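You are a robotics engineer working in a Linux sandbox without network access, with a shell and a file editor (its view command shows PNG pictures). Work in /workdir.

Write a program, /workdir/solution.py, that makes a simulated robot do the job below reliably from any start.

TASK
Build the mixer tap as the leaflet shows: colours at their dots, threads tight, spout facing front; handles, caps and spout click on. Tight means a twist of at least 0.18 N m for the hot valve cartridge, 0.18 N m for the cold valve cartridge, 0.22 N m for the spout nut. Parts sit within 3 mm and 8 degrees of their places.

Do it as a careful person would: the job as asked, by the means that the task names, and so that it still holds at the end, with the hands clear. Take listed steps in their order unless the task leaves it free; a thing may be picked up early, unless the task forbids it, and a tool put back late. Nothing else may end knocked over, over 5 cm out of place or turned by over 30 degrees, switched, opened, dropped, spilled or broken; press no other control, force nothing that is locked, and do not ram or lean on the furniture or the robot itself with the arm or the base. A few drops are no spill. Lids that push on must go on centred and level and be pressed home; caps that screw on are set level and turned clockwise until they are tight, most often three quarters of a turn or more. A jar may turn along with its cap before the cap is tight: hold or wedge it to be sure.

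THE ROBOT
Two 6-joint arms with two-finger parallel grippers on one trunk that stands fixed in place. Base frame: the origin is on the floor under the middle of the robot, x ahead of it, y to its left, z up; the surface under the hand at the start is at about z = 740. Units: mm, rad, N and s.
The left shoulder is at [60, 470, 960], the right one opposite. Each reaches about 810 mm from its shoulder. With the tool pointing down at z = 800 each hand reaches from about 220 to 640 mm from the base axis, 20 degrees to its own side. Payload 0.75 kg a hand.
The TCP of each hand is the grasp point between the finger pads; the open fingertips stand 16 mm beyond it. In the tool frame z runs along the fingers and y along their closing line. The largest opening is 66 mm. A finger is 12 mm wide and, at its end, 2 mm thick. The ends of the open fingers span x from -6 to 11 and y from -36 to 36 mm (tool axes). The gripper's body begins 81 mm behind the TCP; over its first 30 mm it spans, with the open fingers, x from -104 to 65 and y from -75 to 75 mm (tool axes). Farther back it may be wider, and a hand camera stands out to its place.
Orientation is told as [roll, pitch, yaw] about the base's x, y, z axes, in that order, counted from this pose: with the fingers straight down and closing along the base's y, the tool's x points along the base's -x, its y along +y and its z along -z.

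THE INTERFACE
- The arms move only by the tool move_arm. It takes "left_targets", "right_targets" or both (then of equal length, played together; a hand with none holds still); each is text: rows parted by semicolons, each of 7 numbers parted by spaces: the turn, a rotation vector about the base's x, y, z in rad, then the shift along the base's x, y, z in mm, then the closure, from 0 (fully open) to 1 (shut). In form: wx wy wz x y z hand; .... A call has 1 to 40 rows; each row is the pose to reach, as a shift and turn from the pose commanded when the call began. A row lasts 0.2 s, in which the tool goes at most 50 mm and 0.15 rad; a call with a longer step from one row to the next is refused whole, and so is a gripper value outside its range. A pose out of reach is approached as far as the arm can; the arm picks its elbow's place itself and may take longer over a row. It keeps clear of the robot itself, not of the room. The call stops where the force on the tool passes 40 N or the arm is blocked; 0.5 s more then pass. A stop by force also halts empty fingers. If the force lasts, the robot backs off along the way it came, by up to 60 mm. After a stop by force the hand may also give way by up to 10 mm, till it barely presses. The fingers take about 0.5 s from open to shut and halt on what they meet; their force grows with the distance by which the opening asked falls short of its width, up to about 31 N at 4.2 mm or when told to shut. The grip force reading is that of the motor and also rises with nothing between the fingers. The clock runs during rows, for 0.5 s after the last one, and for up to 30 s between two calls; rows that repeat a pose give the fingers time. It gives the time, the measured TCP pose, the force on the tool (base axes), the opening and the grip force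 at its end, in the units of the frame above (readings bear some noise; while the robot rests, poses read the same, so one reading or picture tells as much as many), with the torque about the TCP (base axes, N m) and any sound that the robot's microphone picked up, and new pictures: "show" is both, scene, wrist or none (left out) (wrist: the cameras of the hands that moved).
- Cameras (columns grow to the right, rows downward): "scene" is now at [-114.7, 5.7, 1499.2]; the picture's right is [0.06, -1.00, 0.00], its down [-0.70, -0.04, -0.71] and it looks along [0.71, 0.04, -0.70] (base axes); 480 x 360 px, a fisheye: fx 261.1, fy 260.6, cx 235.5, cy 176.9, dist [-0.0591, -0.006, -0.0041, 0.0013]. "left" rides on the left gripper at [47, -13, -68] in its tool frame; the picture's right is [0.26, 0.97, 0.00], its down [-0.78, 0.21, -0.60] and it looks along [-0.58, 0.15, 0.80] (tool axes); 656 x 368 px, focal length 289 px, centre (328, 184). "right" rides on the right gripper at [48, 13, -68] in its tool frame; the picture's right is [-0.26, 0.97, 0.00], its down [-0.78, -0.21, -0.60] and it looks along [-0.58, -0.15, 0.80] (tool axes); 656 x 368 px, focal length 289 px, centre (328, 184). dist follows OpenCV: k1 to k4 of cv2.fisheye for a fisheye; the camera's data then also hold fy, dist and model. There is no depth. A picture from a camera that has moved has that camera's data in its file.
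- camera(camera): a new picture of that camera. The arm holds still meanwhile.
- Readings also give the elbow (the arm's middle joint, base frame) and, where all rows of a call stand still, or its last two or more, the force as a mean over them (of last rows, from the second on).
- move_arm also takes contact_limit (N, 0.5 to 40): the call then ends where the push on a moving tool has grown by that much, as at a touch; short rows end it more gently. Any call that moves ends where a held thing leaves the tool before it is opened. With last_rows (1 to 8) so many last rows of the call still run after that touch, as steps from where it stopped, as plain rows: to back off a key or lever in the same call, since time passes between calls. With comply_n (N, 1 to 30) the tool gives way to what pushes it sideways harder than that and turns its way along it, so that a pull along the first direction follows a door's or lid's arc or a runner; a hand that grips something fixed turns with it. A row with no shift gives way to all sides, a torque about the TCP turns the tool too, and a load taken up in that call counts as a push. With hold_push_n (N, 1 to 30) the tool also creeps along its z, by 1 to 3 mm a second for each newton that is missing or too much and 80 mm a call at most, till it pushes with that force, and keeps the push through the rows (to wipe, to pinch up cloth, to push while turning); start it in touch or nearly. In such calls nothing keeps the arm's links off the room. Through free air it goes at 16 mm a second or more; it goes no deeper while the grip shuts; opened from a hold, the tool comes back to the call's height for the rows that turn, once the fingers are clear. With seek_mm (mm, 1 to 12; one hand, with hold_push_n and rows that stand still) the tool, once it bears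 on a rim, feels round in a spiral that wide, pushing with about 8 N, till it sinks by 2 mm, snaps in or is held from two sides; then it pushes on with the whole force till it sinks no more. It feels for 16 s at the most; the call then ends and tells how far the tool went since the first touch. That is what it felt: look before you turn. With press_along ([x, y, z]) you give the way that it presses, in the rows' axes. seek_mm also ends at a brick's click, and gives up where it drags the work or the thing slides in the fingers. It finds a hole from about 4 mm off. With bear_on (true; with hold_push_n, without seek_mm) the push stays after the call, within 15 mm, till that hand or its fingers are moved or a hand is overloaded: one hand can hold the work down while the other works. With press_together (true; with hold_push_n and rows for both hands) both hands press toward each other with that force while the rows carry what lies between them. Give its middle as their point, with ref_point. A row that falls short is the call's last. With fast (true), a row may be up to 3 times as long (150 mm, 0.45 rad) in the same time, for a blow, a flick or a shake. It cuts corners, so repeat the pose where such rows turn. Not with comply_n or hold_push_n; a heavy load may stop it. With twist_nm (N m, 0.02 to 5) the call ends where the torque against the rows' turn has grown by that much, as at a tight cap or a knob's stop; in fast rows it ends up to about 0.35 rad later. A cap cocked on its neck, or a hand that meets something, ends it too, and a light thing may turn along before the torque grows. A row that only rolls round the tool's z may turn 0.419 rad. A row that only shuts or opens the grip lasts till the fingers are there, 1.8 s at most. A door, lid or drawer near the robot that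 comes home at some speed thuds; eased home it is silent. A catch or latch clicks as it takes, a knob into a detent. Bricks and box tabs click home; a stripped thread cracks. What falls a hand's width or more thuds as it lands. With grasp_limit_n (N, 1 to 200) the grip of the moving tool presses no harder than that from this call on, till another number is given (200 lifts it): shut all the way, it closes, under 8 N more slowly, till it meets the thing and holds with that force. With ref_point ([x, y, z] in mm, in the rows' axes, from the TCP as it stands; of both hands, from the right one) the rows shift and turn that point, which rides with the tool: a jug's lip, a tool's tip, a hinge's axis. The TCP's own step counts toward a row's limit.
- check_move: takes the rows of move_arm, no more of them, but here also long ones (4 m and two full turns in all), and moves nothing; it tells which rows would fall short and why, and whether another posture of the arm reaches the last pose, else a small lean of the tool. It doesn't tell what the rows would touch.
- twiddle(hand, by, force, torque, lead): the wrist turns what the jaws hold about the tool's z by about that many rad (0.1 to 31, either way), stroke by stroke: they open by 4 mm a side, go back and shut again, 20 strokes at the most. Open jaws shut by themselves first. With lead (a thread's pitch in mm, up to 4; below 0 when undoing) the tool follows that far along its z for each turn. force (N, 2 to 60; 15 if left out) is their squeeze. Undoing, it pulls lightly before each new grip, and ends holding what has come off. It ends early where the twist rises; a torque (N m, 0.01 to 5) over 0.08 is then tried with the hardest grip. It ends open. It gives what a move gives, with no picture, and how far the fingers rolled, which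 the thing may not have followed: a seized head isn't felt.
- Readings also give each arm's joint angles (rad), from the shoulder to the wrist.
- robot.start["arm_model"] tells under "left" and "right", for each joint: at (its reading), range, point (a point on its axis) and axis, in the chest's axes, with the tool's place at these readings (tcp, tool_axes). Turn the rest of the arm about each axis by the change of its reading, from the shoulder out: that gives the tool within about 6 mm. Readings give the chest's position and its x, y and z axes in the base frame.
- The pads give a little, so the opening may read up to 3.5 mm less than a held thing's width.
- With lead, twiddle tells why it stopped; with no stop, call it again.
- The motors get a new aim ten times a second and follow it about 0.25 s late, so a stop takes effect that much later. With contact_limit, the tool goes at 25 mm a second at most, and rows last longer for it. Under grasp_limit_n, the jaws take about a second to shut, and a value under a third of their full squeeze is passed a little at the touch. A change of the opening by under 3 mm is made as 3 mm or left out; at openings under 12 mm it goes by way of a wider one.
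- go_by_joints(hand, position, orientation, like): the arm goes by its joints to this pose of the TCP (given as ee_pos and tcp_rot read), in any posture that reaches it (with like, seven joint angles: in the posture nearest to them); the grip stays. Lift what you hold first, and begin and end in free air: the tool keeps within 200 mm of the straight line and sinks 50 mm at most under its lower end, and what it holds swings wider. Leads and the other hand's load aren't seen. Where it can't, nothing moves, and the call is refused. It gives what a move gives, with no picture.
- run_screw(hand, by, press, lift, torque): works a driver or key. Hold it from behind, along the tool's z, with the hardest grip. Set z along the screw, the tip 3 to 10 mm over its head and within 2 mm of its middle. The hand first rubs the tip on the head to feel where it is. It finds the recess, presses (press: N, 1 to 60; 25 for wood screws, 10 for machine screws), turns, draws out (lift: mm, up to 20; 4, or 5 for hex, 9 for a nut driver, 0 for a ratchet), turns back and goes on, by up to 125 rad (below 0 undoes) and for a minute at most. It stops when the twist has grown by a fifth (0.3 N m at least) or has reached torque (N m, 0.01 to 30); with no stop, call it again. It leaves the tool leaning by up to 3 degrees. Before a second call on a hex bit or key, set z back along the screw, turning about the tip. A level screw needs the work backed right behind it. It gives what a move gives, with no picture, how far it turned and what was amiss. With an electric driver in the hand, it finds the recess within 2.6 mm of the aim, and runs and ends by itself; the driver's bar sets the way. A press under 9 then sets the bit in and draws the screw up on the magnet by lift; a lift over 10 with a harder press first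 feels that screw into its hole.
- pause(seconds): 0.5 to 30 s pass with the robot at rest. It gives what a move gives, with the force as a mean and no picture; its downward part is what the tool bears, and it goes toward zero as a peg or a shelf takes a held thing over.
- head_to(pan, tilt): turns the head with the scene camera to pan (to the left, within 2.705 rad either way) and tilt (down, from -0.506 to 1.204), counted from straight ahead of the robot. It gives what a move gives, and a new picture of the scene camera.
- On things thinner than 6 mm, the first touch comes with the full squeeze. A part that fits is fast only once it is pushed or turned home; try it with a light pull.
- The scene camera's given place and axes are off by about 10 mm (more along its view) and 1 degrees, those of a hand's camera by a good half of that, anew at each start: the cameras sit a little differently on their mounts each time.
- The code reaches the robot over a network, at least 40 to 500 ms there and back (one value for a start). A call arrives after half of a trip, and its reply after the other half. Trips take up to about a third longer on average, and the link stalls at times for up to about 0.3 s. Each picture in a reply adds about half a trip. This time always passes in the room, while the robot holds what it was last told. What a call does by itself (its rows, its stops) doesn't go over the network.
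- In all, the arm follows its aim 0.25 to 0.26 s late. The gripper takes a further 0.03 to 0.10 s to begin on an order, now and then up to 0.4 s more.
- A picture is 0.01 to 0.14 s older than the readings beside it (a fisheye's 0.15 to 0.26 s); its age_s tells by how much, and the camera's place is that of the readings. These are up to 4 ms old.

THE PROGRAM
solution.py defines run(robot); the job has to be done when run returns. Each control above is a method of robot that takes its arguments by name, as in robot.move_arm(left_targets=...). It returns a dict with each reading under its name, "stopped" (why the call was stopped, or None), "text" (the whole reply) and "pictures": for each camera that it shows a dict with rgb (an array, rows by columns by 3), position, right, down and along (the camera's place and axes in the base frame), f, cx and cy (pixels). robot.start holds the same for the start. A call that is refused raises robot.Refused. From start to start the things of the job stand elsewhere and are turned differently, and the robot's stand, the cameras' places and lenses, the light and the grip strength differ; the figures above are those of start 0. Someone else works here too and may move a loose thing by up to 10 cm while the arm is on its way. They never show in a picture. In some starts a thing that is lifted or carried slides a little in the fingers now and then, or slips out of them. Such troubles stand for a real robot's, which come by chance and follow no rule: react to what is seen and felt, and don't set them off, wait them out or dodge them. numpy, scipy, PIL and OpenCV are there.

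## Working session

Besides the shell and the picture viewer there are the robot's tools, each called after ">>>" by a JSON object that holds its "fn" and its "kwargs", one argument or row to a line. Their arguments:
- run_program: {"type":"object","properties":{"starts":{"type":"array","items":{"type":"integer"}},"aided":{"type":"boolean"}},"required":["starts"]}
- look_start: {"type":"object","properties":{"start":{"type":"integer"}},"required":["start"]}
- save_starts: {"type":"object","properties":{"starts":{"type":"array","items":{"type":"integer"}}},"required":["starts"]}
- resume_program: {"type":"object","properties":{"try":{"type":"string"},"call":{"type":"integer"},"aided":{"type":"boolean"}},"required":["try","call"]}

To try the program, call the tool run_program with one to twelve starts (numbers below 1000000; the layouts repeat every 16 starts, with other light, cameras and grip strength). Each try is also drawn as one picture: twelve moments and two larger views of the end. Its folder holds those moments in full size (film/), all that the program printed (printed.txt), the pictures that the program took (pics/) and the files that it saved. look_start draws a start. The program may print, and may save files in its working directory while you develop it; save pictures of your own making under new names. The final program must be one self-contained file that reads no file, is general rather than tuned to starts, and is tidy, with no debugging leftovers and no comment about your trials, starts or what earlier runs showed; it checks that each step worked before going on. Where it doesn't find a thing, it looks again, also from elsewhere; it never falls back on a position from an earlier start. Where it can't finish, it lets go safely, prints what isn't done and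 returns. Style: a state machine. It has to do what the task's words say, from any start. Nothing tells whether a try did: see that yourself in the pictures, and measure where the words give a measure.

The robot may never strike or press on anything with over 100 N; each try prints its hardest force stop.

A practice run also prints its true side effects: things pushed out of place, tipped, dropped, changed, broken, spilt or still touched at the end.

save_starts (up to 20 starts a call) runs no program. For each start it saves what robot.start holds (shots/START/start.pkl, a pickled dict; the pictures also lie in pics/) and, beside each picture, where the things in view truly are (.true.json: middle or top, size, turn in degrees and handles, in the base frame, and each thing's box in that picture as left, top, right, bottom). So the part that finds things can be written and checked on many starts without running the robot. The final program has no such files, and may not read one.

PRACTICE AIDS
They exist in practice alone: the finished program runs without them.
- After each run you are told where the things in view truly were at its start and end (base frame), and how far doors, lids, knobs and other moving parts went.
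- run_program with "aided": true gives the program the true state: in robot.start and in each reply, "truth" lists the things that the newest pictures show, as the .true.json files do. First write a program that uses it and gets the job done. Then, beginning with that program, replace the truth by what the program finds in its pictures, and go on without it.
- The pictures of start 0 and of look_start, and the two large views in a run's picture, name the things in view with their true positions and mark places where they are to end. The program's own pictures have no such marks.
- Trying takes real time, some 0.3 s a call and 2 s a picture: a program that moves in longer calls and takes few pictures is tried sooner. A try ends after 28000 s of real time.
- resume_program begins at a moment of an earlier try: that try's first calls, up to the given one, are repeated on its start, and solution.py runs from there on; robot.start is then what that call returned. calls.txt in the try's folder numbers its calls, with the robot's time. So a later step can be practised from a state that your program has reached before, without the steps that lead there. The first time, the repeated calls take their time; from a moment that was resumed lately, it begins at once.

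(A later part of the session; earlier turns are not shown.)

View /workdir/pics/m.png

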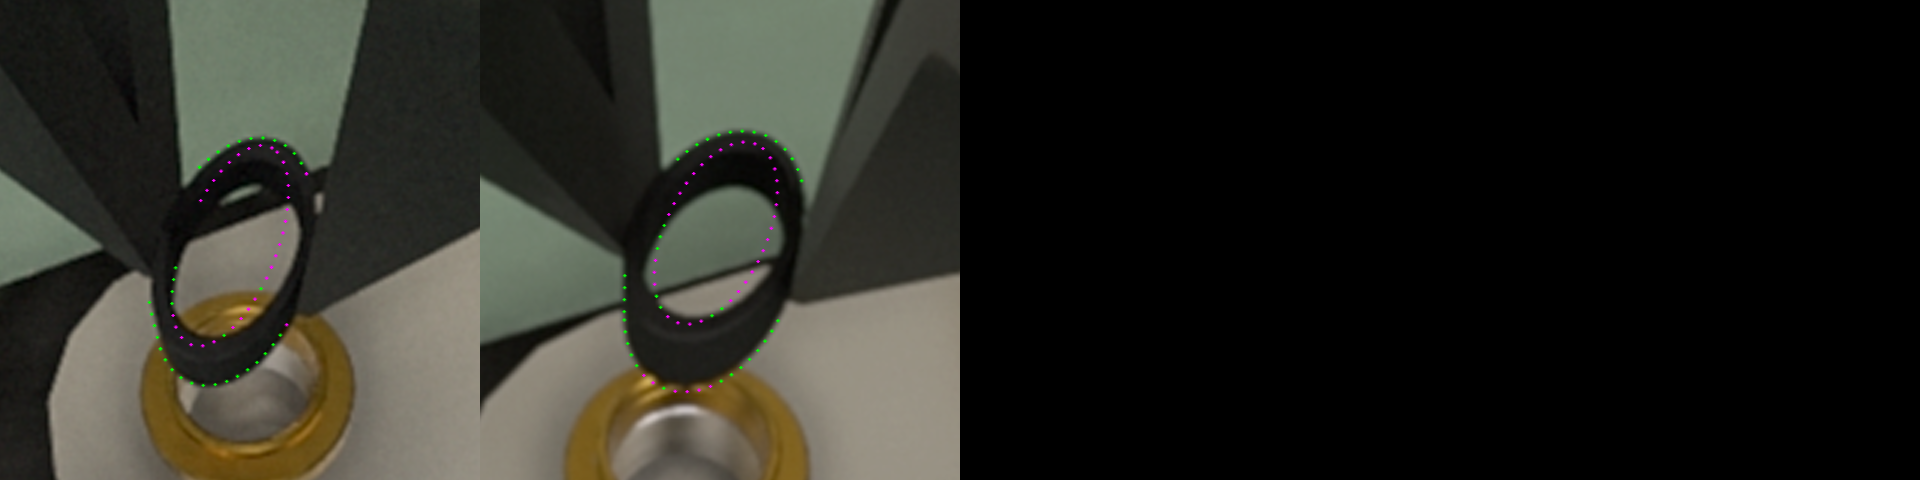

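```bash
cd /workdir; wc -l src/*.py dev/*.py dev/*.sh; cat src/10_geometry.py src/20_vision.py
```

```text
   132 src/10_geometry.py
   262 src/20_vision.py
   203 src/30_models.py
   236 src/40_arm.py
   165 src/50_bench.py
   180 src/60_planner.py
   322 src/70_job.py
    20 dev/base0.py
    47 dev/base1.py
    12 dev/calls.py
    50 dev/core.py
    75 dev/debug.py
    49 dev/dv.py
    28 dev/e1.py
    20 dev/e2.py
    22 dev/e3.py
    17 dev/e4.py
     9 dev/e5.py
     7 dev/e6.py
     1 dev/extra.py
    32 dev/kin.py
    26 dev/lg.py
    41 dev/main.py
    51 dev/mod0.py
    19 dev/mont.py
    25 dev/sh.py
    23 dev/t1.py
    39 dev/t10.py
    21 dev/t11.py
    18 dev/t12.py
    15 dev/t13.py
    10 dev/t14.py
    40 dev/t15.py
    15 dev/t16.py
     6 dev/t17.py
    13 dev/t2.py
    24 dev/t20.py
    19 dev/t21.py
    16 dev/t22.py
    14 dev/t23.py
    13 dev/t3.py
     9 dev/t30.py
    14 dev/t31.py
    19 dev/t32.py
    39 dev/t33.py
     8 dev/t34.py
    11 dev/t35.py
    15 dev/t4.py
    10 dev/t5.py
    36 dev/t6.py
    10 dev/t7.py
    32 dev/t8.py
    38 dev/t9.py
   131 dev/vis.py
   122 dev/xlib.py
     4 dev/b.sh
     3 dev/build.sh
     3 dev/lo.sh
  2841 total
"""Builds the mixer tap with two arms, guided by the hand cameras.

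Lengths are in mm, angles in rad, and poses are 4 x 4 matrices in the base frame.
"""
import copy
from collections import namedtuple
from enum import Enum

import cv2
import numpy as np
from scipy.spatial.transform import Rotation

# ---------------------------------------------------------------- geometry

DEG = np.pi / 180
TABLE = 740.0
UP = np.array([0.0, 0.0, 1.0])
FINGERS_DOWN = np.diag([-1.0, 1.0, -1.0])
inv = np.linalg.inv
norm = np.linalg.norm


def rx(a):
    c, s = np.cos(a), np.sin(a)
    return np.array([[1, 0, 0], [0, c, -s], [0, s, c]])


def ry(a):
    c, s = np.cos(a), np.sin(a)
    return np.array([[c, 0, s], [0, 1, 0], [-s, 0, c]])


def rz(a):
    c, s = np.cos(a), np.sin(a)
    return np.array([[c, -s, 0], [s, c, 0], [0, 0, 1]])


def turn_of(rotation):
    return Rotation.from_matrix(rotation[:3, :3]).as_rotvec()


def turn_by(vector):
    return cv2.Rodrigues(np.array(vector, float))[0]


def wrap(angle, period=2 * np.pi):
    return (angle + period / 2) % period - period / 2


def bearing(vector):
    return np.arctan2(vector[1], vector[0])


def pose(position=(0, 0, 0), rotation=np.eye(3)):
    result = np.eye(4)
    result[:3, :3], result[:3, 3] = rotation, position
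    return result


def apply(frame, points):
    return np.asarray(points) @ frame[:3, :3].T + frame[:3, 3]


def raised(frame, height):
    return pose(UP * height) @ frame


def displacement(twist, pivot):
    """The motion that turns by twist[:3] about the pivot and shifts it by twist[3:]."""
    rotation = turn_by(twist[:3])
    return pose(pivot + twist[3:] - rotation @ pivot, rotation)


def twist_of(motion, pivot):
    return np.r_[turn_of(motion), apply(motion, pivot) - pivot]


def spread(degrees, millimetres):
    """The covariance of a twist with these standard deviations."""
    return np.diag(np.r_[np.ones(3) * degrees * DEG, np.ones(3) * millimetres] ** 2)


def attitude(heading, lean):
    """The tool's axes when the camera faces the heading and the fingers lean that way."""
    return rz(heading) @ ry(-lean) @ FINGERS_DOWN


# ---------------------------------------------------------------- kinematics

UPPER_ARM, FOREARM, HAND, ELBOW_OFFSET = 305.84, 300.04, 199.73, 0.19597
LONGEST = 600.0
JOINT_LOW = np.array([-2.9, -1.7, 0.1, -2.9, 0.2, -3.0])
JOINT_HIGH = np.array([2.9, 1.19, 3.0, 2.9, 2.15, 3.0])


def shoulder(sign):
    return np.array([60.0, 470.0 * sign, 960.0])


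def forward(q, sign):
    waist, upper, fore = rz(-sign * q[0]), q[1] + ELBOW_OFFSET, q[1] + q[2]
    wrist = waist @ [UPPER_ARM * np.sin(upper) + FOREARM * np.sin(fore), 0,
                     UPPER_ARM * np.cos(upper) + FOREARM * np.cos(fore)]
    axes = waist @ ry(fore) @ rz(-sign * q[3]) @ ry(q[4]) @ rz(-sign * q[5])
    return pose(shoulder(sign) + wrist + HAND * axes[:, 2], axes)


def forearm(q, sign):
    """Points along the underside of the forearm, in the tool's frame."""
    towards_elbow = (rz(sign * q[5]) @ ry(-q[4]) @ rz(sign * q[3])) @ -UP
    return np.outer(np.arange(30, FOREARM, 20), towards_elbow) - HAND * UP - 45 * forward(q, sign)[2, :3]


def inverse(tool, sign):
    """The joint angles for a tool pose; beyond its reach the arm is stretched towards it."""
    wrist = tool[:3, 3] - HAND * tool[:3, 2] - shoulder(sign)
    length = np.clip(norm(wrist), 50, LONGEST)
    azimuth, slope = bearing(wrist), np.arctan2(norm(wrist[:2]), wrist[2])
    upper = slope - np.arccos((UPPER_ARM ** 2 + length ** 2 - FOREARM ** 2) / (2 * UPPER_ARM * length))
    fore = slope + np.arccos((FOREARM ** 2 + length ** 2 - UPPER_ARM ** 2) / (2 * FOREARM * length))
    rest = (rz(azimuth) @ ry(fore)).T @ tool[:3, :3]
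    return np.array([-sign * azimuth, upper - ELBOW_OFFSET, fore - upper + ELBOW_OFFSET,
                     -sign * bearing(rest[:, 2]), np.arccos(np.clip(rest[2, 2], -1, 1)),
                     -sign * np.arctan2(rest[2, 1], -rest[2, 0])])


def slopes(function, at, pivot, step=1e-4):
    """The twist about the pivot that each argument of a pose-valued function gives."""
    back = inv(function(at))
    return np.array([twist_of(function(at + d) @ back, pivot) for d in step * np.eye(len(at))]).T / step


# ---------------------------------------------------------------- fitting outlines to pictures

TABLE_RGB = np.array([110.0, 128.0, 105.0])

# For each kind of surface, a mix of red, green and blue in which it outshines its surroundings.
LOOKS = {
    'dark': (-.33, -.34, -.33), 'light': (.4, 0, .4), 'white': (.1, .3, .4), 'grey': (-.1, -.3, -.4),
    'steel': (1.1, -1.4, .9), 'deck': (1.0, -1.1, .8), 'brass': (.6, .1, -.75), 'wood': (1.0, -.6, -.4),
    'red': (.8, -.6, -.1), 'blue': (-.5, -.3, .9), 'not red': (-.8, .6, .1), 'not blue': (.5, .3, -.9),
    'hole': (-.5, 0, -.5), 'chrome': (1.1, -1.4, .9), 'dot': (.4, 0, .4),
}
EITHER_WAY = ('chrome', 'dot')
TINT = np.array([.8, -1.4, .6])

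# A convex piece of a model. Later pieces hide earlier ones, and one of no weight only hides.
# The edges of a piece that is in doubt may run from light to dark either way.
Shape = namedtuple('Shape', 'points look weight doubt', defaults=(1.0, False))
Outline = namedtuple('Outline', 'points pixels normals looks weights doubts')
Match = namedtuple('Match', 'twist information share count')


class View:
    """A pinhole camera's picture, with its colours balanced."""

    def __init__(self, rgb, focal, centre):
        self.rgb, self.focal, self.centre = np.float32(rgb), focal, np.array(centre)
        self.height, self.width = self.rgb.shape[:2]
        self.hidden = np.zeros((self.height, self.width), bool)
        self.smooth = cv2.GaussianBlur(self.rgb, (0, 0), .7)

    def project(self, points):
        return points[..., :2] / np.maximum(points[..., 2:], 1.0) * self.focal + self.centre

    def shows(self, point):
        column, row = self.project(point).astype(int)
        return 0 < column < self.width and 0 < row < self.height and not self.hidden[row, column]

    def ray(self, pixel):
        direction = np.r_[(pixel - self.centre) / self.focal, 1.0]
        return direction / norm(direction)

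    def on_level(self, pixels, camera, z):
        """Where the rays through these pixels meet a level plane."""
        eye = inv(camera)
        rays = np.insert((pixels - self.centre) / self.focal, 2, 1, axis=-1) @ eye[:3, :3].T
        return eye[:3, 3] + rays * (z - eye[2, 3]) / np.minimum(rays[..., 2:], -1e-3)

    def hull(self, points):
        """The indices and pixels of the corners of a convex piece's silhouette."""
        ahead = np.flatnonzero(points[:, 2] > 8)
        if len(ahead) < 3:
            return [], []
        pixels = self.project(points[ahead])
        corners = cv2.convexHull(pixels.astype(np.float32), returnPoints=False).ravel()
        return ahead[corners], pixels[corners]

    def cover(self, shapes, frame, margin=0):
        mask = np.zeros((self.height, self.width), np.uint8)
        for shape in shapes:
            corners, pixels = self.hull(apply(frame, shape.points))
            if len(corners) > 2:
                paint(mask, pixels, 1)
        return morph(mask, cv2.MORPH_DILATE, 2 * margin + 1)


def camera_of(picture):
    """Takes the base frame to the axes of the camera that took the picture."""
    axes = Rotation.from_matrix(np.c_[picture['right'], picture['down'], picture['along']]).as_matrix()
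    return inv(pose(picture['position'], axes))


def plan_view(picture, scale=3.0):
    """The head camera's fisheye picture redrawn as by a camera that looks straight down, and that camera."""
    grid = np.dstack([*np.mgrid[930:150:-scale, 700:-700:-scale]])
    seen = apply(camera_of(picture), np.dstack([grid, np.full(grid.shape[:2], TABLE)]))
    off_axis = norm(seen[..., :2], axis=-1, keepdims=True) + 1e-9
    angle = np.arctan2(off_axis, seen[..., 2:])
    angle *= np.polyval([*picture['dist'][::-1], 1], angle ** 2)
    pixels = seen[..., :2] / off_axis * angle * [picture['f'], picture['fy']] + [picture['cx'], picture['cy']] - .5
    rgb, (x, y, z) = sample(picture['rgb'], pixels), picture['position']
    middle = (np.abs(grid - [500, 0]) < [200, 400]).all(2)
    view = View(rgb * table_gain(rgb[middle]), (z - TABLE) / scale, (grid[0, 0] - [x, y])[::-1] / scale)
    return view, inv(pose([x, y, z], np.array([[0, -1, 0], [-1, 0, 0], [0, 0, -1]])))


def hues(rgb):
    """Masks of the colours that things have, in a picture whose table has its usual colour."""
    red, green, blue = cv2.GaussianBlur(rgb, (0, 0), 1.0).transpose(2, 0, 1) + 4
    light = (red + green + blue) / TABLE_RGB.sum()
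    masks = {'red': (red > 1.65 * green) & (blue > .6 * green), 'blue': (blue > 1.25 * green) & (blue > 1.5 * red)}
    masks['wood'] = (red > 1.12 * green) & (blue < .8 * green) & ~masks['red']
    masks['pale'] = (red + blue > 1.84 * green) & (light > .55) & ~(masks['red'] | masks['blue'] | masks['wood'])
    masks['dark'] = (light < .42) & ~(masks['red'] | masks['blue'])
    masks['green'] = (green > 1.08 * red) & (green > 1.1 * blue) & (light > .5)
    return masks


def blobs(mask, least):
    """The connected patches of a mask with at least so many pixels, the largest first."""
    _, labels, stats, _ = cv2.connectedComponentsWithStats(mask.astype(np.uint8))
    areas = stats[:, cv2.CC_STAT_AREA]
    return [labels == label for label in np.argsort(-areas) if label and areas[label] >= least]


def pixels_of(mask):
    return np.argwhere(mask)[:, ::-1]


def morph(mask, operation, size):
    disc = cv2.getStructuringElement(cv2.MORPH_ELLIPSE, (size, size))
    return cv2.morphologyEx(mask.astype(np.uint8), operation, disc) > 0


def paint(image, pixels, value):
    cv2.fillConvexPoly(image, np.round(pixels * 8).astype(np.int32), value, cv2.LINE_8, 3)


def sample(image, pixels):
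    rows = pixels.reshape(len(pixels), -1, 2).astype(np.float32)
    values = cv2.remap(image, rows, None, cv2.INTER_LINEAR, borderMode=cv2.BORDER_REPLICATE)
    return values.reshape(pixels.shape[:-1] + image.shape[2:])


def table_gain(pixels):
    """The gains that give the table its usual colour, from pixels that mostly show it."""
    return TABLE_RGB / np.median(pixels.reshape(-1, 3), 0).clip(10)


def outline(view, shapes, frame, hidden):
    """Points along the visible edges of the shapes; frame takes them to the camera's axes."""
    labels = np.full((view.height, view.width), 255, np.uint8)
    found = []
    for label, shape in enumerate(shapes):
        seen = apply(frame, shape.points)
        corners, pixels = view.hull(seen)
        if len(corners) < 3:
            continue
        paint(labels, pixels, label)
        if not shape.weight:
            continue
        sides = np.roll(pixels, -1, 0) - pixels
        lengths = norm(sides, axis=1) + 1e-9
        ends = np.r_[0, np.cumsum(lengths)]
        gap = min(4.0, ends[-1] / 12)
        stations = np.arange(gap / 2, ends[-1], gap)
        side = np.searchsorted(ends, stations, 'right') - 1
        part = (stations - ends[side]) / lengths[side]
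        spots = pixels[side] + sides[side] * part[:, None]
        inside = ((spots > 4) & (spots < [view.width - 5, view.height - 5])).all(1)
        side, part = side[inside], part[inside, None]
        first, second = corners[side], np.roll(corners, -1)[side]
        part = part * seen[first, 2:] / (part * seen[first, 2:] + (1 - part) * seen[second, 2:])
        found.append((np.full(len(side), label), shape.points[first] * (1 - part) + shape.points[second] * part,
                      spots[inside], sides[side, ::-1] * [1, -1] / lengths[side, None]))
    if not found:
        return None
    label, points, pixels, normals = (np.concatenate(column) for column in zip(*found))

    def beside(image, distance):
        column, row = np.round(pixels + distance * normals).astype(int).T
        return image[row, column]

    looks = np.array([shape.look for shape in shapes] + [''] * (256 - len(shapes)))
    inner, outer = beside(labels, -1.5), beside(labels, 2)
    keep = (inner <= label) | (inner == 255) | (looks[inner] == looks[label])
    keep &= ((outer < label) | (outer == 255)) & (looks[outer] != looks[label]) & ~beside(hidden, 0)
    if not keep.any():
        return None
    weights, doubts = np.array([(shape.weight, shape.doubt) for shape in shapes])[label[keep]].T
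    return Outline(points[keep], pixels[keep], normals[keep], looks[label[keep]], weights, doubts > 0)


def find_edges(view, edge, reach):
    """How far along its normal each outline point finds an edge, and how sharp that is."""
    offsets = np.arange(-reach - 1.5, reach + 1.6, .5)
    across = np.array([-1.0, 0, 1])[:, None] * (edge.normals[:, ::-1] * [-1, 1])[:, None, None]
    pixels = edge.pixels[:, None, None] + offsets[:, None, None] * edge.normals[:, None, None] + across
    profiles = sample(view.smooth, pixels).mean(2)
    change, offsets = (profiles[:, :-4] - profiles[:, 4:]) / 2, offsets[2:-2]
    fall = np.einsum('nok,nk->no', change, np.array([LOOKS[look] for look in edge.looks]))
    either = edge.doubts | np.isin(edge.looks, EITHER_WAY)
    fall[either] = np.hypot(change[either].mean(2), change[either] @ TINT)
    peaks = np.zeros_like(fall)
    peaks[:, 1:-1] = fall[:, 1:-1] * ((fall[:, 1:-1] >= fall[:, :-2]) & (fall[:, 1:-1] > fall[:, 2:]))
    appeal = np.minimum(peaks, 12 + peaks / 4) * np.exp(-.5 * (offsets / (reach + .5)) ** 2)
    rows, best = np.arange(len(fall)), appeal.argmax(1).clip(1, len(offsets) - 2)
    before, top, after = fall[rows, best - 1], fall[rows, best], fall[rows, best + 1]
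    fine = ((before - after) / np.minimum(before - 2 * top + after, -1e-6)).clip(-2, 2)
    return offsets[best] + fine / 4, peaks[rows, best]


def fit(view, shapes, frame, pivot, covariance, reaches=(6, 4, 3, 2, 2), twist=np.zeros(6)):
    """The twist about the pivot that lays the shapes' edges on those in the picture."""
    prior = inv(covariance)
    for reach in reaches:
        edge = outline(view, shapes, frame @ displacement(twist, pivot), view.hidden)
        if edge is None:
            return Match(twist, prior, 0.0, 0)
        offsets, sharpness = find_edges(view, edge, reach)
        targets = edge.pixels + offsets[:, None] * edge.normals
        trust = edge.weights * np.clip((sharpness - 2) / 5, 0, 1)
        for slack in .4, .32, .25:
            points = apply(displacement(twist, pivot), edge.points)
            seen = apply(frame, points)
            misses = ((targets - view.project(seen)) * edge.normals).sum(1)
            outward = -(edge.normals * seen[:, :2]).sum(1) / seen[:, 2]
            pull = (np.c_[edge.normals, outward] * view.focal / seen[:, 2:]) @ frame[:3, :3]
            jacobian = np.c_[np.cross(points - pivot - twist[3:], pull), pull]
            weighted = jacobian.T * trust / (1 + (misses / (slack * reach)) ** 2) ** 2 / .8 ** 2
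            information = weighted @ jacobian + prior
            step = np.linalg.solve(information, weighted @ misses - prior @ twist)
            twist = np.r_[turn_of(turn_by(step[:3]) @ turn_by(twist[:3])), twist[3:] + step[3:]]
    good = (np.abs(misses) < 1.2) & (sharpness > 3)
    return Match(twist, information, np.average(good, weights=edge.weights), edge.weights[good].sum())


def guesses(view, shapes, frame, pivot, reach, turns):
    """Twists that slide, turn and scale the outline onto the picture's edges, the best first."""
    edge = outline(view, shapes, frame, np.zeros_like(view.hidden))
    if edge is None:
        return []
    edge = Outline(*(column[::1 + len(column) // 220] for column in edge))
    middle = apply(frame, pivot)
    steps = np.arange(-(reach // 2) * 2, reach + 1, 2)
    fields = {}
    for look in set(edge.looks):
        channel = cv2.GaussianBlur(view.rgb @ np.float32(LOOKS[look]), (0, 0), 1.6)
        field = np.dstack([cv2.Sobel(channel, -1, 1, 0), cv2.Sobel(channel, -1, 0, 1)]) / -8
        field[view.hidden] = field[[0, -1]] = field[:, [0, -1]] = 0
        fields[look] = field / (norm(field, axis=2, keepdims=True) + 3)
    trials = []
    for turn in turns:
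        spin = rz(turn)[:2, :2]
        normals = edge.normals @ spin.T
        for scale in .95, 1.0, 1.05:
            pixels = view.project(middle) + scale * (edge.pixels - view.project(middle)) @ spin.T
            columns = (np.round(pixels[:, :1]).astype(int) + steps).clip(0, view.width - 1)
            rows = (np.round(pixels[:, 1:]).astype(int) + steps).clip(0, view.height - 1)
            score = 0
            for look, field in fields.items():
                chosen = edge.looks == look
                near = field[rows[chosen, :, None], columns[chosen, None, :]]
                agreement = np.maximum(np.einsum('nrck,nk->nrc', near, normals[chosen]), 0)
                score = score + np.tensordot(edge.weights[chosen], agreement ** 3, 1)
            row, column = np.unravel_index(score.argmax(), score.shape)
            trials.append((score.max(), turn, scale, steps[column], steps[row]))
    twists, taken = [], []
    for _, turn, scale, *slide in sorted(trials, reverse=True):
        if all(norm(np.subtract(slide, other)) > 5 for other in taken):
            taken.append(slide)
            shift = view.ray(view.project(middle) + slide) * norm(middle) / scale - middle
            twists.append(np.r_[middle / norm(middle) * turn @ frame[:3, :3], shift @ frame[:3, :3]])
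    return twists


def locate(view, shapes, frame, pivot, covariance, reach=0, turns=(0,)):
    """Like fit, but first searches that many pixels around the expected place."""
    starts = [np.zeros(6)] + (guesses(view, shapes, frame, pivot, reach, turns)[:2] if reach else [])
    matches = [fit(view, shapes, frame, pivot, covariance, twist=start) for start in starts]
    return max(matches, key=lambda match: match.count * match.share)
```

```bash
cd /workdir; cat src/30_models.py src/40_arm.py
```

```text
# ---------------------------------------------------------------- the things and the gripper

# A box with upright rounded edges, for keeping clear of: a cylinder if its half sizes are nil.
Solid = namedtuple('Solid', 'radius low high half_x half_y x y', defaults=(0, 0, 0, 0))

# A part is held at this height on its axis, that far above the fingers' lowest corner. The fingers stop at the gap.
Grip = namedtuple('Grip', 'height depth width force gap', defaults=(0,))

ROUND = 36

PORT, PLATE_TOP, DECK_TOP, FLANGE_TOP, BOSS_TOP = 76.0, 18.4, 41.2, 46.7, 57.5
DOT_X = -41.9
SPOUT_IN_STAND = 13.0


def circle(radius, z, x=0.0, y=0.0, count=40):
    angles = np.arange(count) * 2 * np.pi / count
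    return np.c_[x + radius * np.cos(angles), y + radius * np.sin(angles), np.full(count, z)]


def lathe(look, *profile, x=0.0, y=0.0, weight=1.0, count=40):
    return Shape(np.vstack([circle(radius, z, x, y, count) for radius, z in profile]), look, weight)


def prism(look, corners, *heights, weight=1.0):
    corners = np.array(corners, float)
    parts = np.arange(10)[:, None, None] / 10
    rim = (corners * (1 - parts) + np.roll(corners, -1, 0) * parts).reshape(-1, 2)
    return Shape(np.vstack([np.c_[rim, np.full(len(rim), z)] for z in heights]), look, weight)


def rectangle(x0, x1, y0, y1):
    return [(x0, y0), (x1, y0), (x1, y1), (x0, y1)]


def moved(shapes, frame):
    return [shape._replace(points=apply(frame, shape.points)) for shape in shapes]


def shell(solid):
    """A solid as a shape that only hides."""
    rim = circle(solid.radius + 1e-3, 0, count=16)[:, :2] @ rz(np.pi / 16)[:2, :2]
    rim += np.sign(rim) * [solid.half_x, solid.half_y] + [solid.x, solid.y]
    return Shape(np.vstack([np.c_[rim, np.full(16, z)] for z in (solid.low, solid.high)]), 'dark', 0)


class Kind:
    """A kind of thing. Its symmetry counts the turns about its axis that leave it as it was."""

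    def __init__(self, hue, shapes, solids, symmetry=1, grip=None):
        self.hue, self.shapes, self.solids, self.symmetry, self.grip = hue, shapes, solids, symmetry, grip
        self.shells = [shell(solid) for solid in solids]
        self.corners = np.vstack([shape.points for shape in self.shells])
        self.middle = UP * (grip.height if grip else 20)
        self.opening = grip.width + 14 if grip else None
        self.extent = norm(self.corners - self.middle, axis=1).max()


def body():
    angles = np.arange(-4, 5) * np.pi / 8
    end = np.c_[28.16 * np.sin(angles), 76.36 + 28.16 * np.cos(angles)]
    deck = np.vstack([end, -end])
    shapes = [prism('dark', rectangle(-54.5, 49.2, -134.2, 134.2), 0, PLATE_TOP),
              *(lathe('light', (4.4, 20.7), x=x, y=y) for x in (DOT_X, 37.0) for y in (-121.8, 121.8)),
              *(lathe('dot', (8.2, 19.4), x=DOT_X, y=y) for y in (PORT, -PORT)),
              prism('dark', deck, PLATE_TOP, DECK_TOP, weight=0), prism('deck', deck, DECK_TOP)]
    solids = [Solid(0, 0, PLATE_TOP + 2, 52, 134.2, -2.6), Solid(28.2, 0, DECK_TOP, 0, PORT)]
    for y, radius, top, collar in (PORT, 14.45, FLANGE_TOP, 11), (-PORT, 14.45, FLANGE_TOP, 11), (0, 16.76, BOSS_TOP, 11.7):
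        shapes += [lathe('brass', (radius, DECK_TOP), (radius, top - .7), (radius - .7, top), y=y),
                   lathe('brass', (collar, top), (collar, top + 2.1), (collar - .6, top + 2.7), y=y)]
        solids.append(Solid(radius, 0, top, y=y))
    return Kind(None, shapes, solids)


def holder(length, foot, height, *holes):
    shapes = [prism('wood', rectangle(-20.3, 20.3, -foot, foot), 0, 1.8),
              prism('wood', rectangle(-20.3, 20.3, -length, length), 1.8, height),
              *(lathe('hole', (9.64, height), y=y) for y in holes)]
    return Kind(None, shapes, [Solid(0, 0, 4, 20.3, foot), Solid(0, 0, height, 20.3, length)])


def cartridge(colour):
    shapes = [lathe('brass', (7.6, 0), (8.5, .9), (8.5, 15.6)), lathe(colour, (13.25, 15.6), (13.25, 28.3)),
              lathe(colour, (8.65, 28.3), (8.65, 35), (7.65, 36)), lathe('brass', (3.5, 36), (3.5, 60.4), (2.9, 61))]
    solids = [Solid(13.25, 15.6, 28.3), Solid(8.6, 0, 36), Solid(3.5, 36, 61)]
    return Kind(colour, shapes, solids, ROUND, Grip(23, 4, 26.5, 31))


def handle(colour):
    spoke = [lathe('chrome', (4.1, 13), (4.1, 22.2), weight=.3, count=16),
             lathe('chrome', (5.6, 22.2), (5.6, 26.2), (3.6, 28), weight=.3, count=16)]
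    shapes = [lathe(colour, (12.35, 0), (12.55, 22.4), (10.8, 24.6)), lathe('not ' + colour, (4.95, 27.5), (4.15, 29))]
    for quarter in range(4):
        shapes += moved(spoke, pose(17 * UP, rz(quarter * np.pi / 2) @ ry(np.pi / 2)))
    solids = [Solid(12.5, 0, 24.6), Solid(5, 24.6, 29), Solid(5, 12, 22, 23, 0), Solid(5, 12, 22, 0, 23)]
    return Kind(colour, shapes, solids, 4, Grip(19.5, 4.5, 25, 31))


def cap(colour):
    shapes = [lathe(colour, (9.38, 0), (9.38, 8.4), (8.04, 10.5)), lathe('white', (6.29, 10.8))]
    return Kind(colour, shapes, [Solid(9.4, 0, 10.8)], ROUND, Grip(5, 3, 18.8, 31))


def spout():
    bend, neck, angles = 40.8, 114.0, np.linspace(0, np.pi, 11)
    rings = [circle(10.1, 33.5, count=20), *(circle(10.1, 0, bend, count=20) @ ry(a) + [-bend, 0, neck] for a in angles),
             circle(10.1, 108, -2 * bend, count=20)]
    shapes = [lathe('light', (13, 31), (13, 32.5), (12, 33.5)),
              *(Shape(np.vstack(pair), 'chrome', .5) for pair in zip(rings, rings[1:]))]
    solids = [Solid(10, 0, neck), Solid(13.5, 29, 34)]
    solids += [Solid(10, z - 8, z + 9, x=x) for x, _, z in (ring.mean(0) for ring in rings[2:-1])]
    return Kind(None, shapes, solids, 1, Grip(95, 7, 20.2, 31))


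KINDS = {
    'body': body(), 'block': holder(63.5, 76, 26.5, -35, 35), 'stand': holder(27.7, 42.6, 41.5), 'spout': spout(),
    'uncharted': Kind(None, [], [Solid(0, 0, 185, 300, 600)]),
    'leaflet': Kind(None, [], [Solid(0, 0, 290, 10, 220, 10)]),
    'seal': Kind('dark', [lathe('dark', (14.3, 0), (14.8, .5), (14.8, 5.96), (14.3, 6.46))],
                 [Solid(14.8, 0, 6.5)], ROUND, Grip(3.8, 2.5, 29.6, 10, 26)),
    'gland ring': Kind('pale', [lathe('white', (16.75, 5.75)), lathe('grey', (12.44, 5.75))],
                       [Solid(16.75, 0, 5.75)], ROUND, Grip(3.6, 2.3, 33.5, 10)),
    'nut': Kind('pale', [lathe('steel', (20.55, 20.35)), lathe('hole', (9.64, 18.8))],
                [Solid(22, 0, 20.4)], ROUND, Grip(13, 5, 44, 24)),
    'shroud': Kind('pale', [lathe('steel', (17.45, 36.6), (4.75, 38.4)), lathe('hole', (4.75, 38.4))],
                   [Solid(22, 0, 12), Solid(19, 12, 38.4)], ROUND, Grip(26, 6, 37.5, 25)),
    **{f'{colour} {make.__name__}': make(colour) for colour in ('red', 'blue') for make in (cartridge, handle, cap)},
}


def finger_points(lengths):
    """The corners of a finger's three-cornered sections, that far back from its tip."""
    tip = np.array([[-1.5, 0, 16], [8.4, 0, 16], [8.4, 1.6, 16]])
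    taper = np.array([[-.349, .0925, -1], [.2025, .0925, -1], [.2025, .435, -1]])
    return tip + np.multiply.outer(lengths, taper)


def finger_shapes(width, length=40):
    points = np.vstack([*finger_points([0, length]), [-1.5, 1.6, 16]]) + [0, width / 2, 0]
    return [Shape(points * [1, side, 1], 'dark') for side in (1, -1)]


def finger_roots(width):
    return [prism('dark', rectangle(-18, 22, side * (width / 2 - 1), side * (width / 2 + 25)), -24, -20)
            for side in (1, -1)]


def crate(*spans):
    """Points on the faces of a box."""
    grid = np.stack(np.meshgrid(*(np.linspace(a, b, 2 + abs(b - a) // 17) for a, b in spans)), -1).reshape(-1, 3)
    return grid[((grid == grid.min(0)) | (grid == grid.max(0))).any(1)]


SECTIONS = finger_points(np.r_[0:24:4, 24:98:9])
FINGER = np.vstack([*SECTIONS, *(SECTIONS + np.roll(SECTIONS, 1, 1)) / 2])
HOUSING = np.vstack([crate((-32, 32), (-75, 75), (-111, -81)), crate((36, 66), (-32, 32), (-105, -55)),
                     crate((-104, -36), (-22, 22), (-150, -95)),
                     *(circle(42, z, count=12) for z in range(-130, -231, -20))])


def fingers(opening):
    finger = FINGER + [0, opening / 2, 0]
    return np.vstack([finger, finger * [1, -1, 1]])


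def pad_point(axes, depth):
    """The middle of the finger pad where it is that far above its lowest corner, in the tool's frame."""
    rim = finger_points([0, 20])[[0, 0, 1, 1, 0], [0, 1, 1, 0, 0]] * [1, 0, 1]
    height = rim @ axes[2]
    height -= height[:2].min() + depth
    cuts = np.flatnonzero(np.diff(height > 0))
    return np.mean([rim[k] + (rim[k + 1] - rim[k]) * height[k] / (height[k] - height[k + 1]) for k in cuts], 0)


class Thing:
    """Something on the table, and where it is believed to be."""

    def __init__(self, name, place):
        self.name, self.kind, self.place = name, KINDS[name], place
        self.fitted = False

    @property
    def middle(self):
        return apply(self.place, self.kind.middle)

    def shapes(self, camera, doubt=False):
        """Its shapes where it is, those farthest from the camera first."""
        shapes = [shape._replace(doubt=doubt) for shape in moved(self.kind.shapes, self.place)]
        if self.kind.grip and len(shapes) > 2:
            shapes.sort(key=lambda shape: -norm(apply(camera, shape.points.mean(0))))
        return shapes

    def shells(self):
        return moved(self.kind.shells, self.place)

    def distance(self, points):
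        """How far each point lies outside the thing."""
        radius, low, high, half_x, half_y, x, y = np.array(self.kind.solids, float).T[:, :, None]
        local = ((points - self.place[:3, 3]) @ self.place[:3, :3]).T
        along, across = np.abs(local[0] - x) - half_x, np.abs(local[1] - y) - half_y
        aside = np.hypot(along.clip(0), across.clip(0)) + np.maximum(along, across).clip(max=0) - radius
        above = np.maximum(low - local[2], local[2] - high)
        return (np.hypot(aside.clip(0), above.clip(0)) + np.maximum(aside, above).clip(max=0)).min(0)
# ---------------------------------------------------------------- one arm

OPENING = 66.0
STIFFNESS = np.array([45.0, 265.0, 227.0, 10.0, 37.0, 10.0]) * 1000

# The arm's errors: joint zeros, the shoulder's place, the tool's mount, and a rest that depends on the posture.
ERROR_SPREAD = np.r_[np.array([2.5, .7, .7, 3, 3, 4]) * DEG, 20, 20, 3,
                     [.3 * DEG] * 3, [.5] * 3, [.15 * DEG] * 3, [.5] * 3]
POSTURAL = slice(15, 21)


def friction(q):
    """How far each joint's command lies off the joint at rest, and how much farther it must lie to move it."""
    stretch = UPPER_ARM * np.sin(q[1] + ELBOW_OFFSET) + FOREARM * np.sin(q[1] + q[2])
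    return (np.array([0, 1 - .055 * stretch, -6.5, 0, -1, 0]) / 1000,
            np.array([2.5, 8 + .02 * stretch, 7, 2, 3, 2]) / 1000)


class Setback(Exception):
    """A step did not go as planned."""


class Arm:
    """An arm that learns its own errors from what its camera sees and steers round its friction."""

    def __init__(self, robot, side):
        self.robot, self.side, self.sign = robot, side, 1 if side == 'left' else -1
        self.errors, self.doubt = np.zeros(len(ERROR_SPREAD)), np.diag(ERROR_SPREAD ** 2)
        self.opening = OPENING
        self.read(robot.start)
        self.command = self.last_sighting = self.q
        self.adrift, self.calibrated = True, False
        picture = robot.start['pictures'][side]
        self.eye = camera_of(picture) @ forward(self.q, self.sign)
        self.gain = np.ones(3)

    def read(self, reply):
        """Takes in a reply. The joint readings are coarse, so the tool's position refines them."""
        q, position = np.delete(reply[self.side + '_joint angles'], 2), np.array(reply[self.side + '_ee_pos'])
        lever = slopes(lambda angles: forward(angles, self.sign), q, position)[3:]
        miss = position - forward(q, self.sign)[:3, 3]
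        self.q = q + lever.T @ np.linalg.solve(lever @ lever.T + 200 ** 2 * np.eye(3), miss)
        self.width = reply[self.side + '_width']
        self.force = np.array(reply[self.side + '_wrist_force'])
        self.torque = np.array(reply[self.side + '_torque'])
        self.reply = reply

    def tool_at(self, q, errors=None):
        errors = self.errors if errors is None else errors
        tool = forward(q + errors[:6], self.sign) @ pose(errors[12:15], turn_by(errors[9:12]))
        return pose(tool[:3, 3] + errors[6:9] + errors[18:21], turn_by(errors[15:18]) @ tool[:3, :3])

    def joints_for(self, tool):
        errors = self.errors
        tool = pose(tool[:3, 3] - errors[6:9] - errors[18:21], turn_by(-errors[15:18]) @ tool[:3, :3])
        q = inverse(tool @ inv(pose(errors[12:15], turn_by(errors[9:12]))), self.sign) - errors[:6]
        return wrap(q)

    @property
    def tool(self):
        return self.tool_at(self.q)

    @property
    def camera(self):
        """Takes the base frame to the camera's axes."""
        return self.eye @ inv(self.tool)

    def radial(self, point):
        return bearing(point[:2] - shoulder(self.sign)[:2])

    # ------------------------------------------------------------ moving

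    def send(self, commands, pace=1.0, **options):
        """Commands the joints through these angles, in rows as long as the pace allows."""
        path = [self.command]
        for target in commands:
            start, count = path[-1], 1
            while True:
                steps = list(np.linspace(start, target, count + 1))
                tools = [forward(q, self.sign) for q in steps]
                stride = max(max(norm(a[:3, 3] - b[:3, 3]) / 48, norm(turn_of(a @ inv(b))) / .145)
                             for a, b in zip(tools, tools[1:])) / pace
                if stride <= 1:
                    break
                count = max(count + 1, int(count * stride))
            path += steps[1:]
        path = path[1:] + path[-1:]
        for first in range(0, len(path), 40):
            piece, origin = path[first:first + 40], forward(self.command, self.sign)
            rows = [np.r_[twist_of(forward(q, self.sign) @ inv(origin), origin[:3, 3]), 1 - self.opening / OPENING]
                    for q in piece]
            text = ';'.join(' '.join(f'{value:.5f}' for value in row) for row in rows)
            self.read(self.robot.move_arm(**{self.side + '_targets': text}, **options))
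            self.command = piece[-1]
            if self.reply['stopped']:
                self.command, self.adrift = self.q, True
                raise Setback(f"the {self.side} arm was stopped: {self.reply['stopped']}")

    def lead(self, path, torque):
        """The commands that draw the joints along a path, each ahead of its joint by the friction's play."""
        commands, q = [], self.q
        for target in path:
            sag, play = friction(target)
            moving = np.abs(target - q) > .0008
            way = np.where(moving, np.sign(target - q), np.tanh(torque / 500))
            commands.append(target + sag + play * way + torque / STIFFNESS)
            q = np.where(moving, target, q)
        return commands

    def follow(self, path, pace=1.0):
        """Goes along a path of joint angles through free air."""
        self.send(self.lead(path, np.zeros(6)), pace)
        if np.abs(self.q - path[-1]).max() > .08:
            self.adrift = True
            raise Setback(f'the {self.side} arm fell short')

    def anchor(self, q):
        """Goes to these joint angles by an absolute order, from which all later ones count."""
        tool = forward(q, self.sign)
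        angles = Rotation.from_matrix(tool[:3, :3] @ FINGERS_DOWN).as_euler('xyz')
        self.read(self.robot.go_by_joints(hand=self.side, position=list(tool[:3, 3]), orientation=list(angles),
                                          like=list(np.insert(q, 2, 0))))
        self.command, self.adrift = q, False

    def line(self, tool, start=None):
        """Joint angles along the straight way to a pose."""
        start = self.tool if start is None else start
        twist = twist_of(tool @ inv(start), start[:3, 3])
        count = int(max(norm(twist[:3]) / .1, norm(twist[3:]) / 15)) + 1
        return [self.joints_for(displacement(twist * k / count, start[:3, 3]) @ start) for k in range(1, count + 1)]

    def glide(self, tool, pace=.4):
        self.follow(self.line(tool), pace)

    def fine(self, q, twist, pivot):
        """The change of the shoulder's and the wrist's joints that best gives a twist, above all its shift."""
        weights, used, change = np.r_[10, 10, 10, 1, 1, 1.0], [1, 3, 4, 5], np.zeros(6)
        lever = slopes(self.tool_at, q, pivot) * weights[:, None]
        change[used] = np.linalg.lstsq(lever[:, used], twist * weights, rcond=None)[0]
        return np.clip(change, -.08, .08)

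    def steer(self, tool, point):
        """A small exact move: the shoulder lowers a point of the tool, and the wrist keeps it over its place."""
        miss = twist_of(tool @ inv(self.tool), apply(self.tool, point))
        miss[5] = min(miss[5], 0)
        change = self.fine(self.q, miss, apply(tool, point))
        command = self.lead([self.q + change], np.zeros(6))[0]
        if change[1] > .0008:
            command[1] = max(command[1] - .002, self.command[1] + change[1])
        else:
            command[1] = min(self.command[1], self.q[1] + friction(self.q)[0][1] + .012)
        self.send([command], .1)

    def miss(self, tool, point):
        return apply(self.tool, point) - apply(tool, point)

    def come(self, tool, point, slack=.6):
        """Lowers a point of the tool onto its place. The waist and the elbow, which stick most, arrive first."""
        q = self.joints_for(tool)
        self.glide(self.tool_at(q + self.fine(q, np.r_[0, 0, 0, 12 * UP], apply(tool, point))))
        self.steer(raised(tool, 4), point)
        for _ in range(5):
            miss = self.miss(tool, point)
            if norm(miss[:2]) < slack and miss[2] < slack:
                return
            self.steer(tool, point)
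        if norm(self.miss(tool, point)) > 3:
            raise Setback(f'the {self.side} hand did not get to its place')

    def bear(self, tools, point, force, pace=.1):
        """Goes through some poses while a point of the tool presses down with a force."""
        path = [self.joints_for(tool) for tool in tools]
        self.send(self.lead(path, -force * slopes(self.tool_at, path[-1], apply(tools[-1], point))[5]), pace)

    def set_fingers(self, opening, **options):
        """Takes the strain out of the arm and then moves the fingers."""
        self.send([self.q + friction(self.q)[0]], .3)
        self.opening = opening
        self.send([self.command], **options)

    def holds(self, grip):
        return self.opening == grip.gap and -6 < self.width - grip.width < 3

    def close(self, grip):
        self.set_fingers(grip.gap, grasp_limit_n=grip.force)
        if not self.holds(grip):
            raise Setback(f'the {self.side} fingers did not close well on the part')

    @property
    def twist(self):
        """The torque in N m that the hand exerts about the upright, from how far its last joint lags."""
        return abs((self.command - self.q)[5] * STIFFNESS[5] / 1000 / self.tool[2, 2])

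    # ------------------------------------------------------------ seeing

    def look(self):
        picture = self.robot.camera(camera=self.side)['pictures'][self.side]
        view = View(picture['rgb'] * self.gain, picture['f'], [picture['cx'] - .5, picture['cy'] - .5])
        view.hidden = view.cover(finger_shapes(self.width, 75), self.eye, 4)
        return view

    def find_own_fingers(self, view):
        """Learns how the camera sits from where it sees the fingers."""
        twist = np.zeros(6)
        for reaches in (40, 30, 25, 20, 15, 10), (6, 4, 3, 2, 2):
            view.hidden = view.cover(finger_roots(self.width), self.eye @ displacement(twist, np.zeros(3)), 2)
            match = fit(view, finger_shapes(self.width), self.eye, np.zeros(3), spread(.4, 6), reaches, twist)
            twist = match.twist
        if match.share > .8:
            self.eye = self.eye @ displacement(twist, np.zeros(3))
        return match.share > .8

    def sight(self, view, shapes, pivot, looseness=np.zeros((6, 6)), reach=12, turns=(0,), least=.5):
        """Finds shapes near their expected place and learns from it. Gives their own displacement, or None."""
        kept = np.exp(-norm(self.q - self.last_sighting) ** 2 / .5)
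        fading = np.ones(len(self.errors))
        fading[POSTURAL] = kept
        self.errors, self.last_sighting = self.errors * fading, self.q
        self.doubt = self.doubt * np.outer(fading, fading) + np.diag(ERROR_SPREAD ** 2 * (1.02 - fading ** 2) * (fading < 1))
        lever = -slopes(lambda errors: self.tool_at(self.q, errors), self.errors, pivot)
        expected = lever @ self.doubt @ lever.T + looseness + spread(.03, .05)
        match = locate(view, shapes, self.camera, pivot, expected, reach, turns)
        if match.share < least or match.count < 15:
            return None
        gain = self.doubt @ lever.T @ inv(expected)
        seen = self.camera @ displacement(match.twist, pivot)
        self.errors = self.errors + gain @ match.twist
        self.doubt = self.doubt - gain @ (expected - inv(match.information)) @ gain.T
        return inv(self.camera) @ seen

    def viewpoint(self, target, heading, lean, distance, row=100):
        """The tool pose from which the camera has the target in that row of its picture."""
        axes, ray = attitude(heading, lean), np.array([0, (row - 184) / 289, 1])
        return pose(target - axes @ apply(inv(self.eye), ray / norm(ray) * distance), axes)
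```

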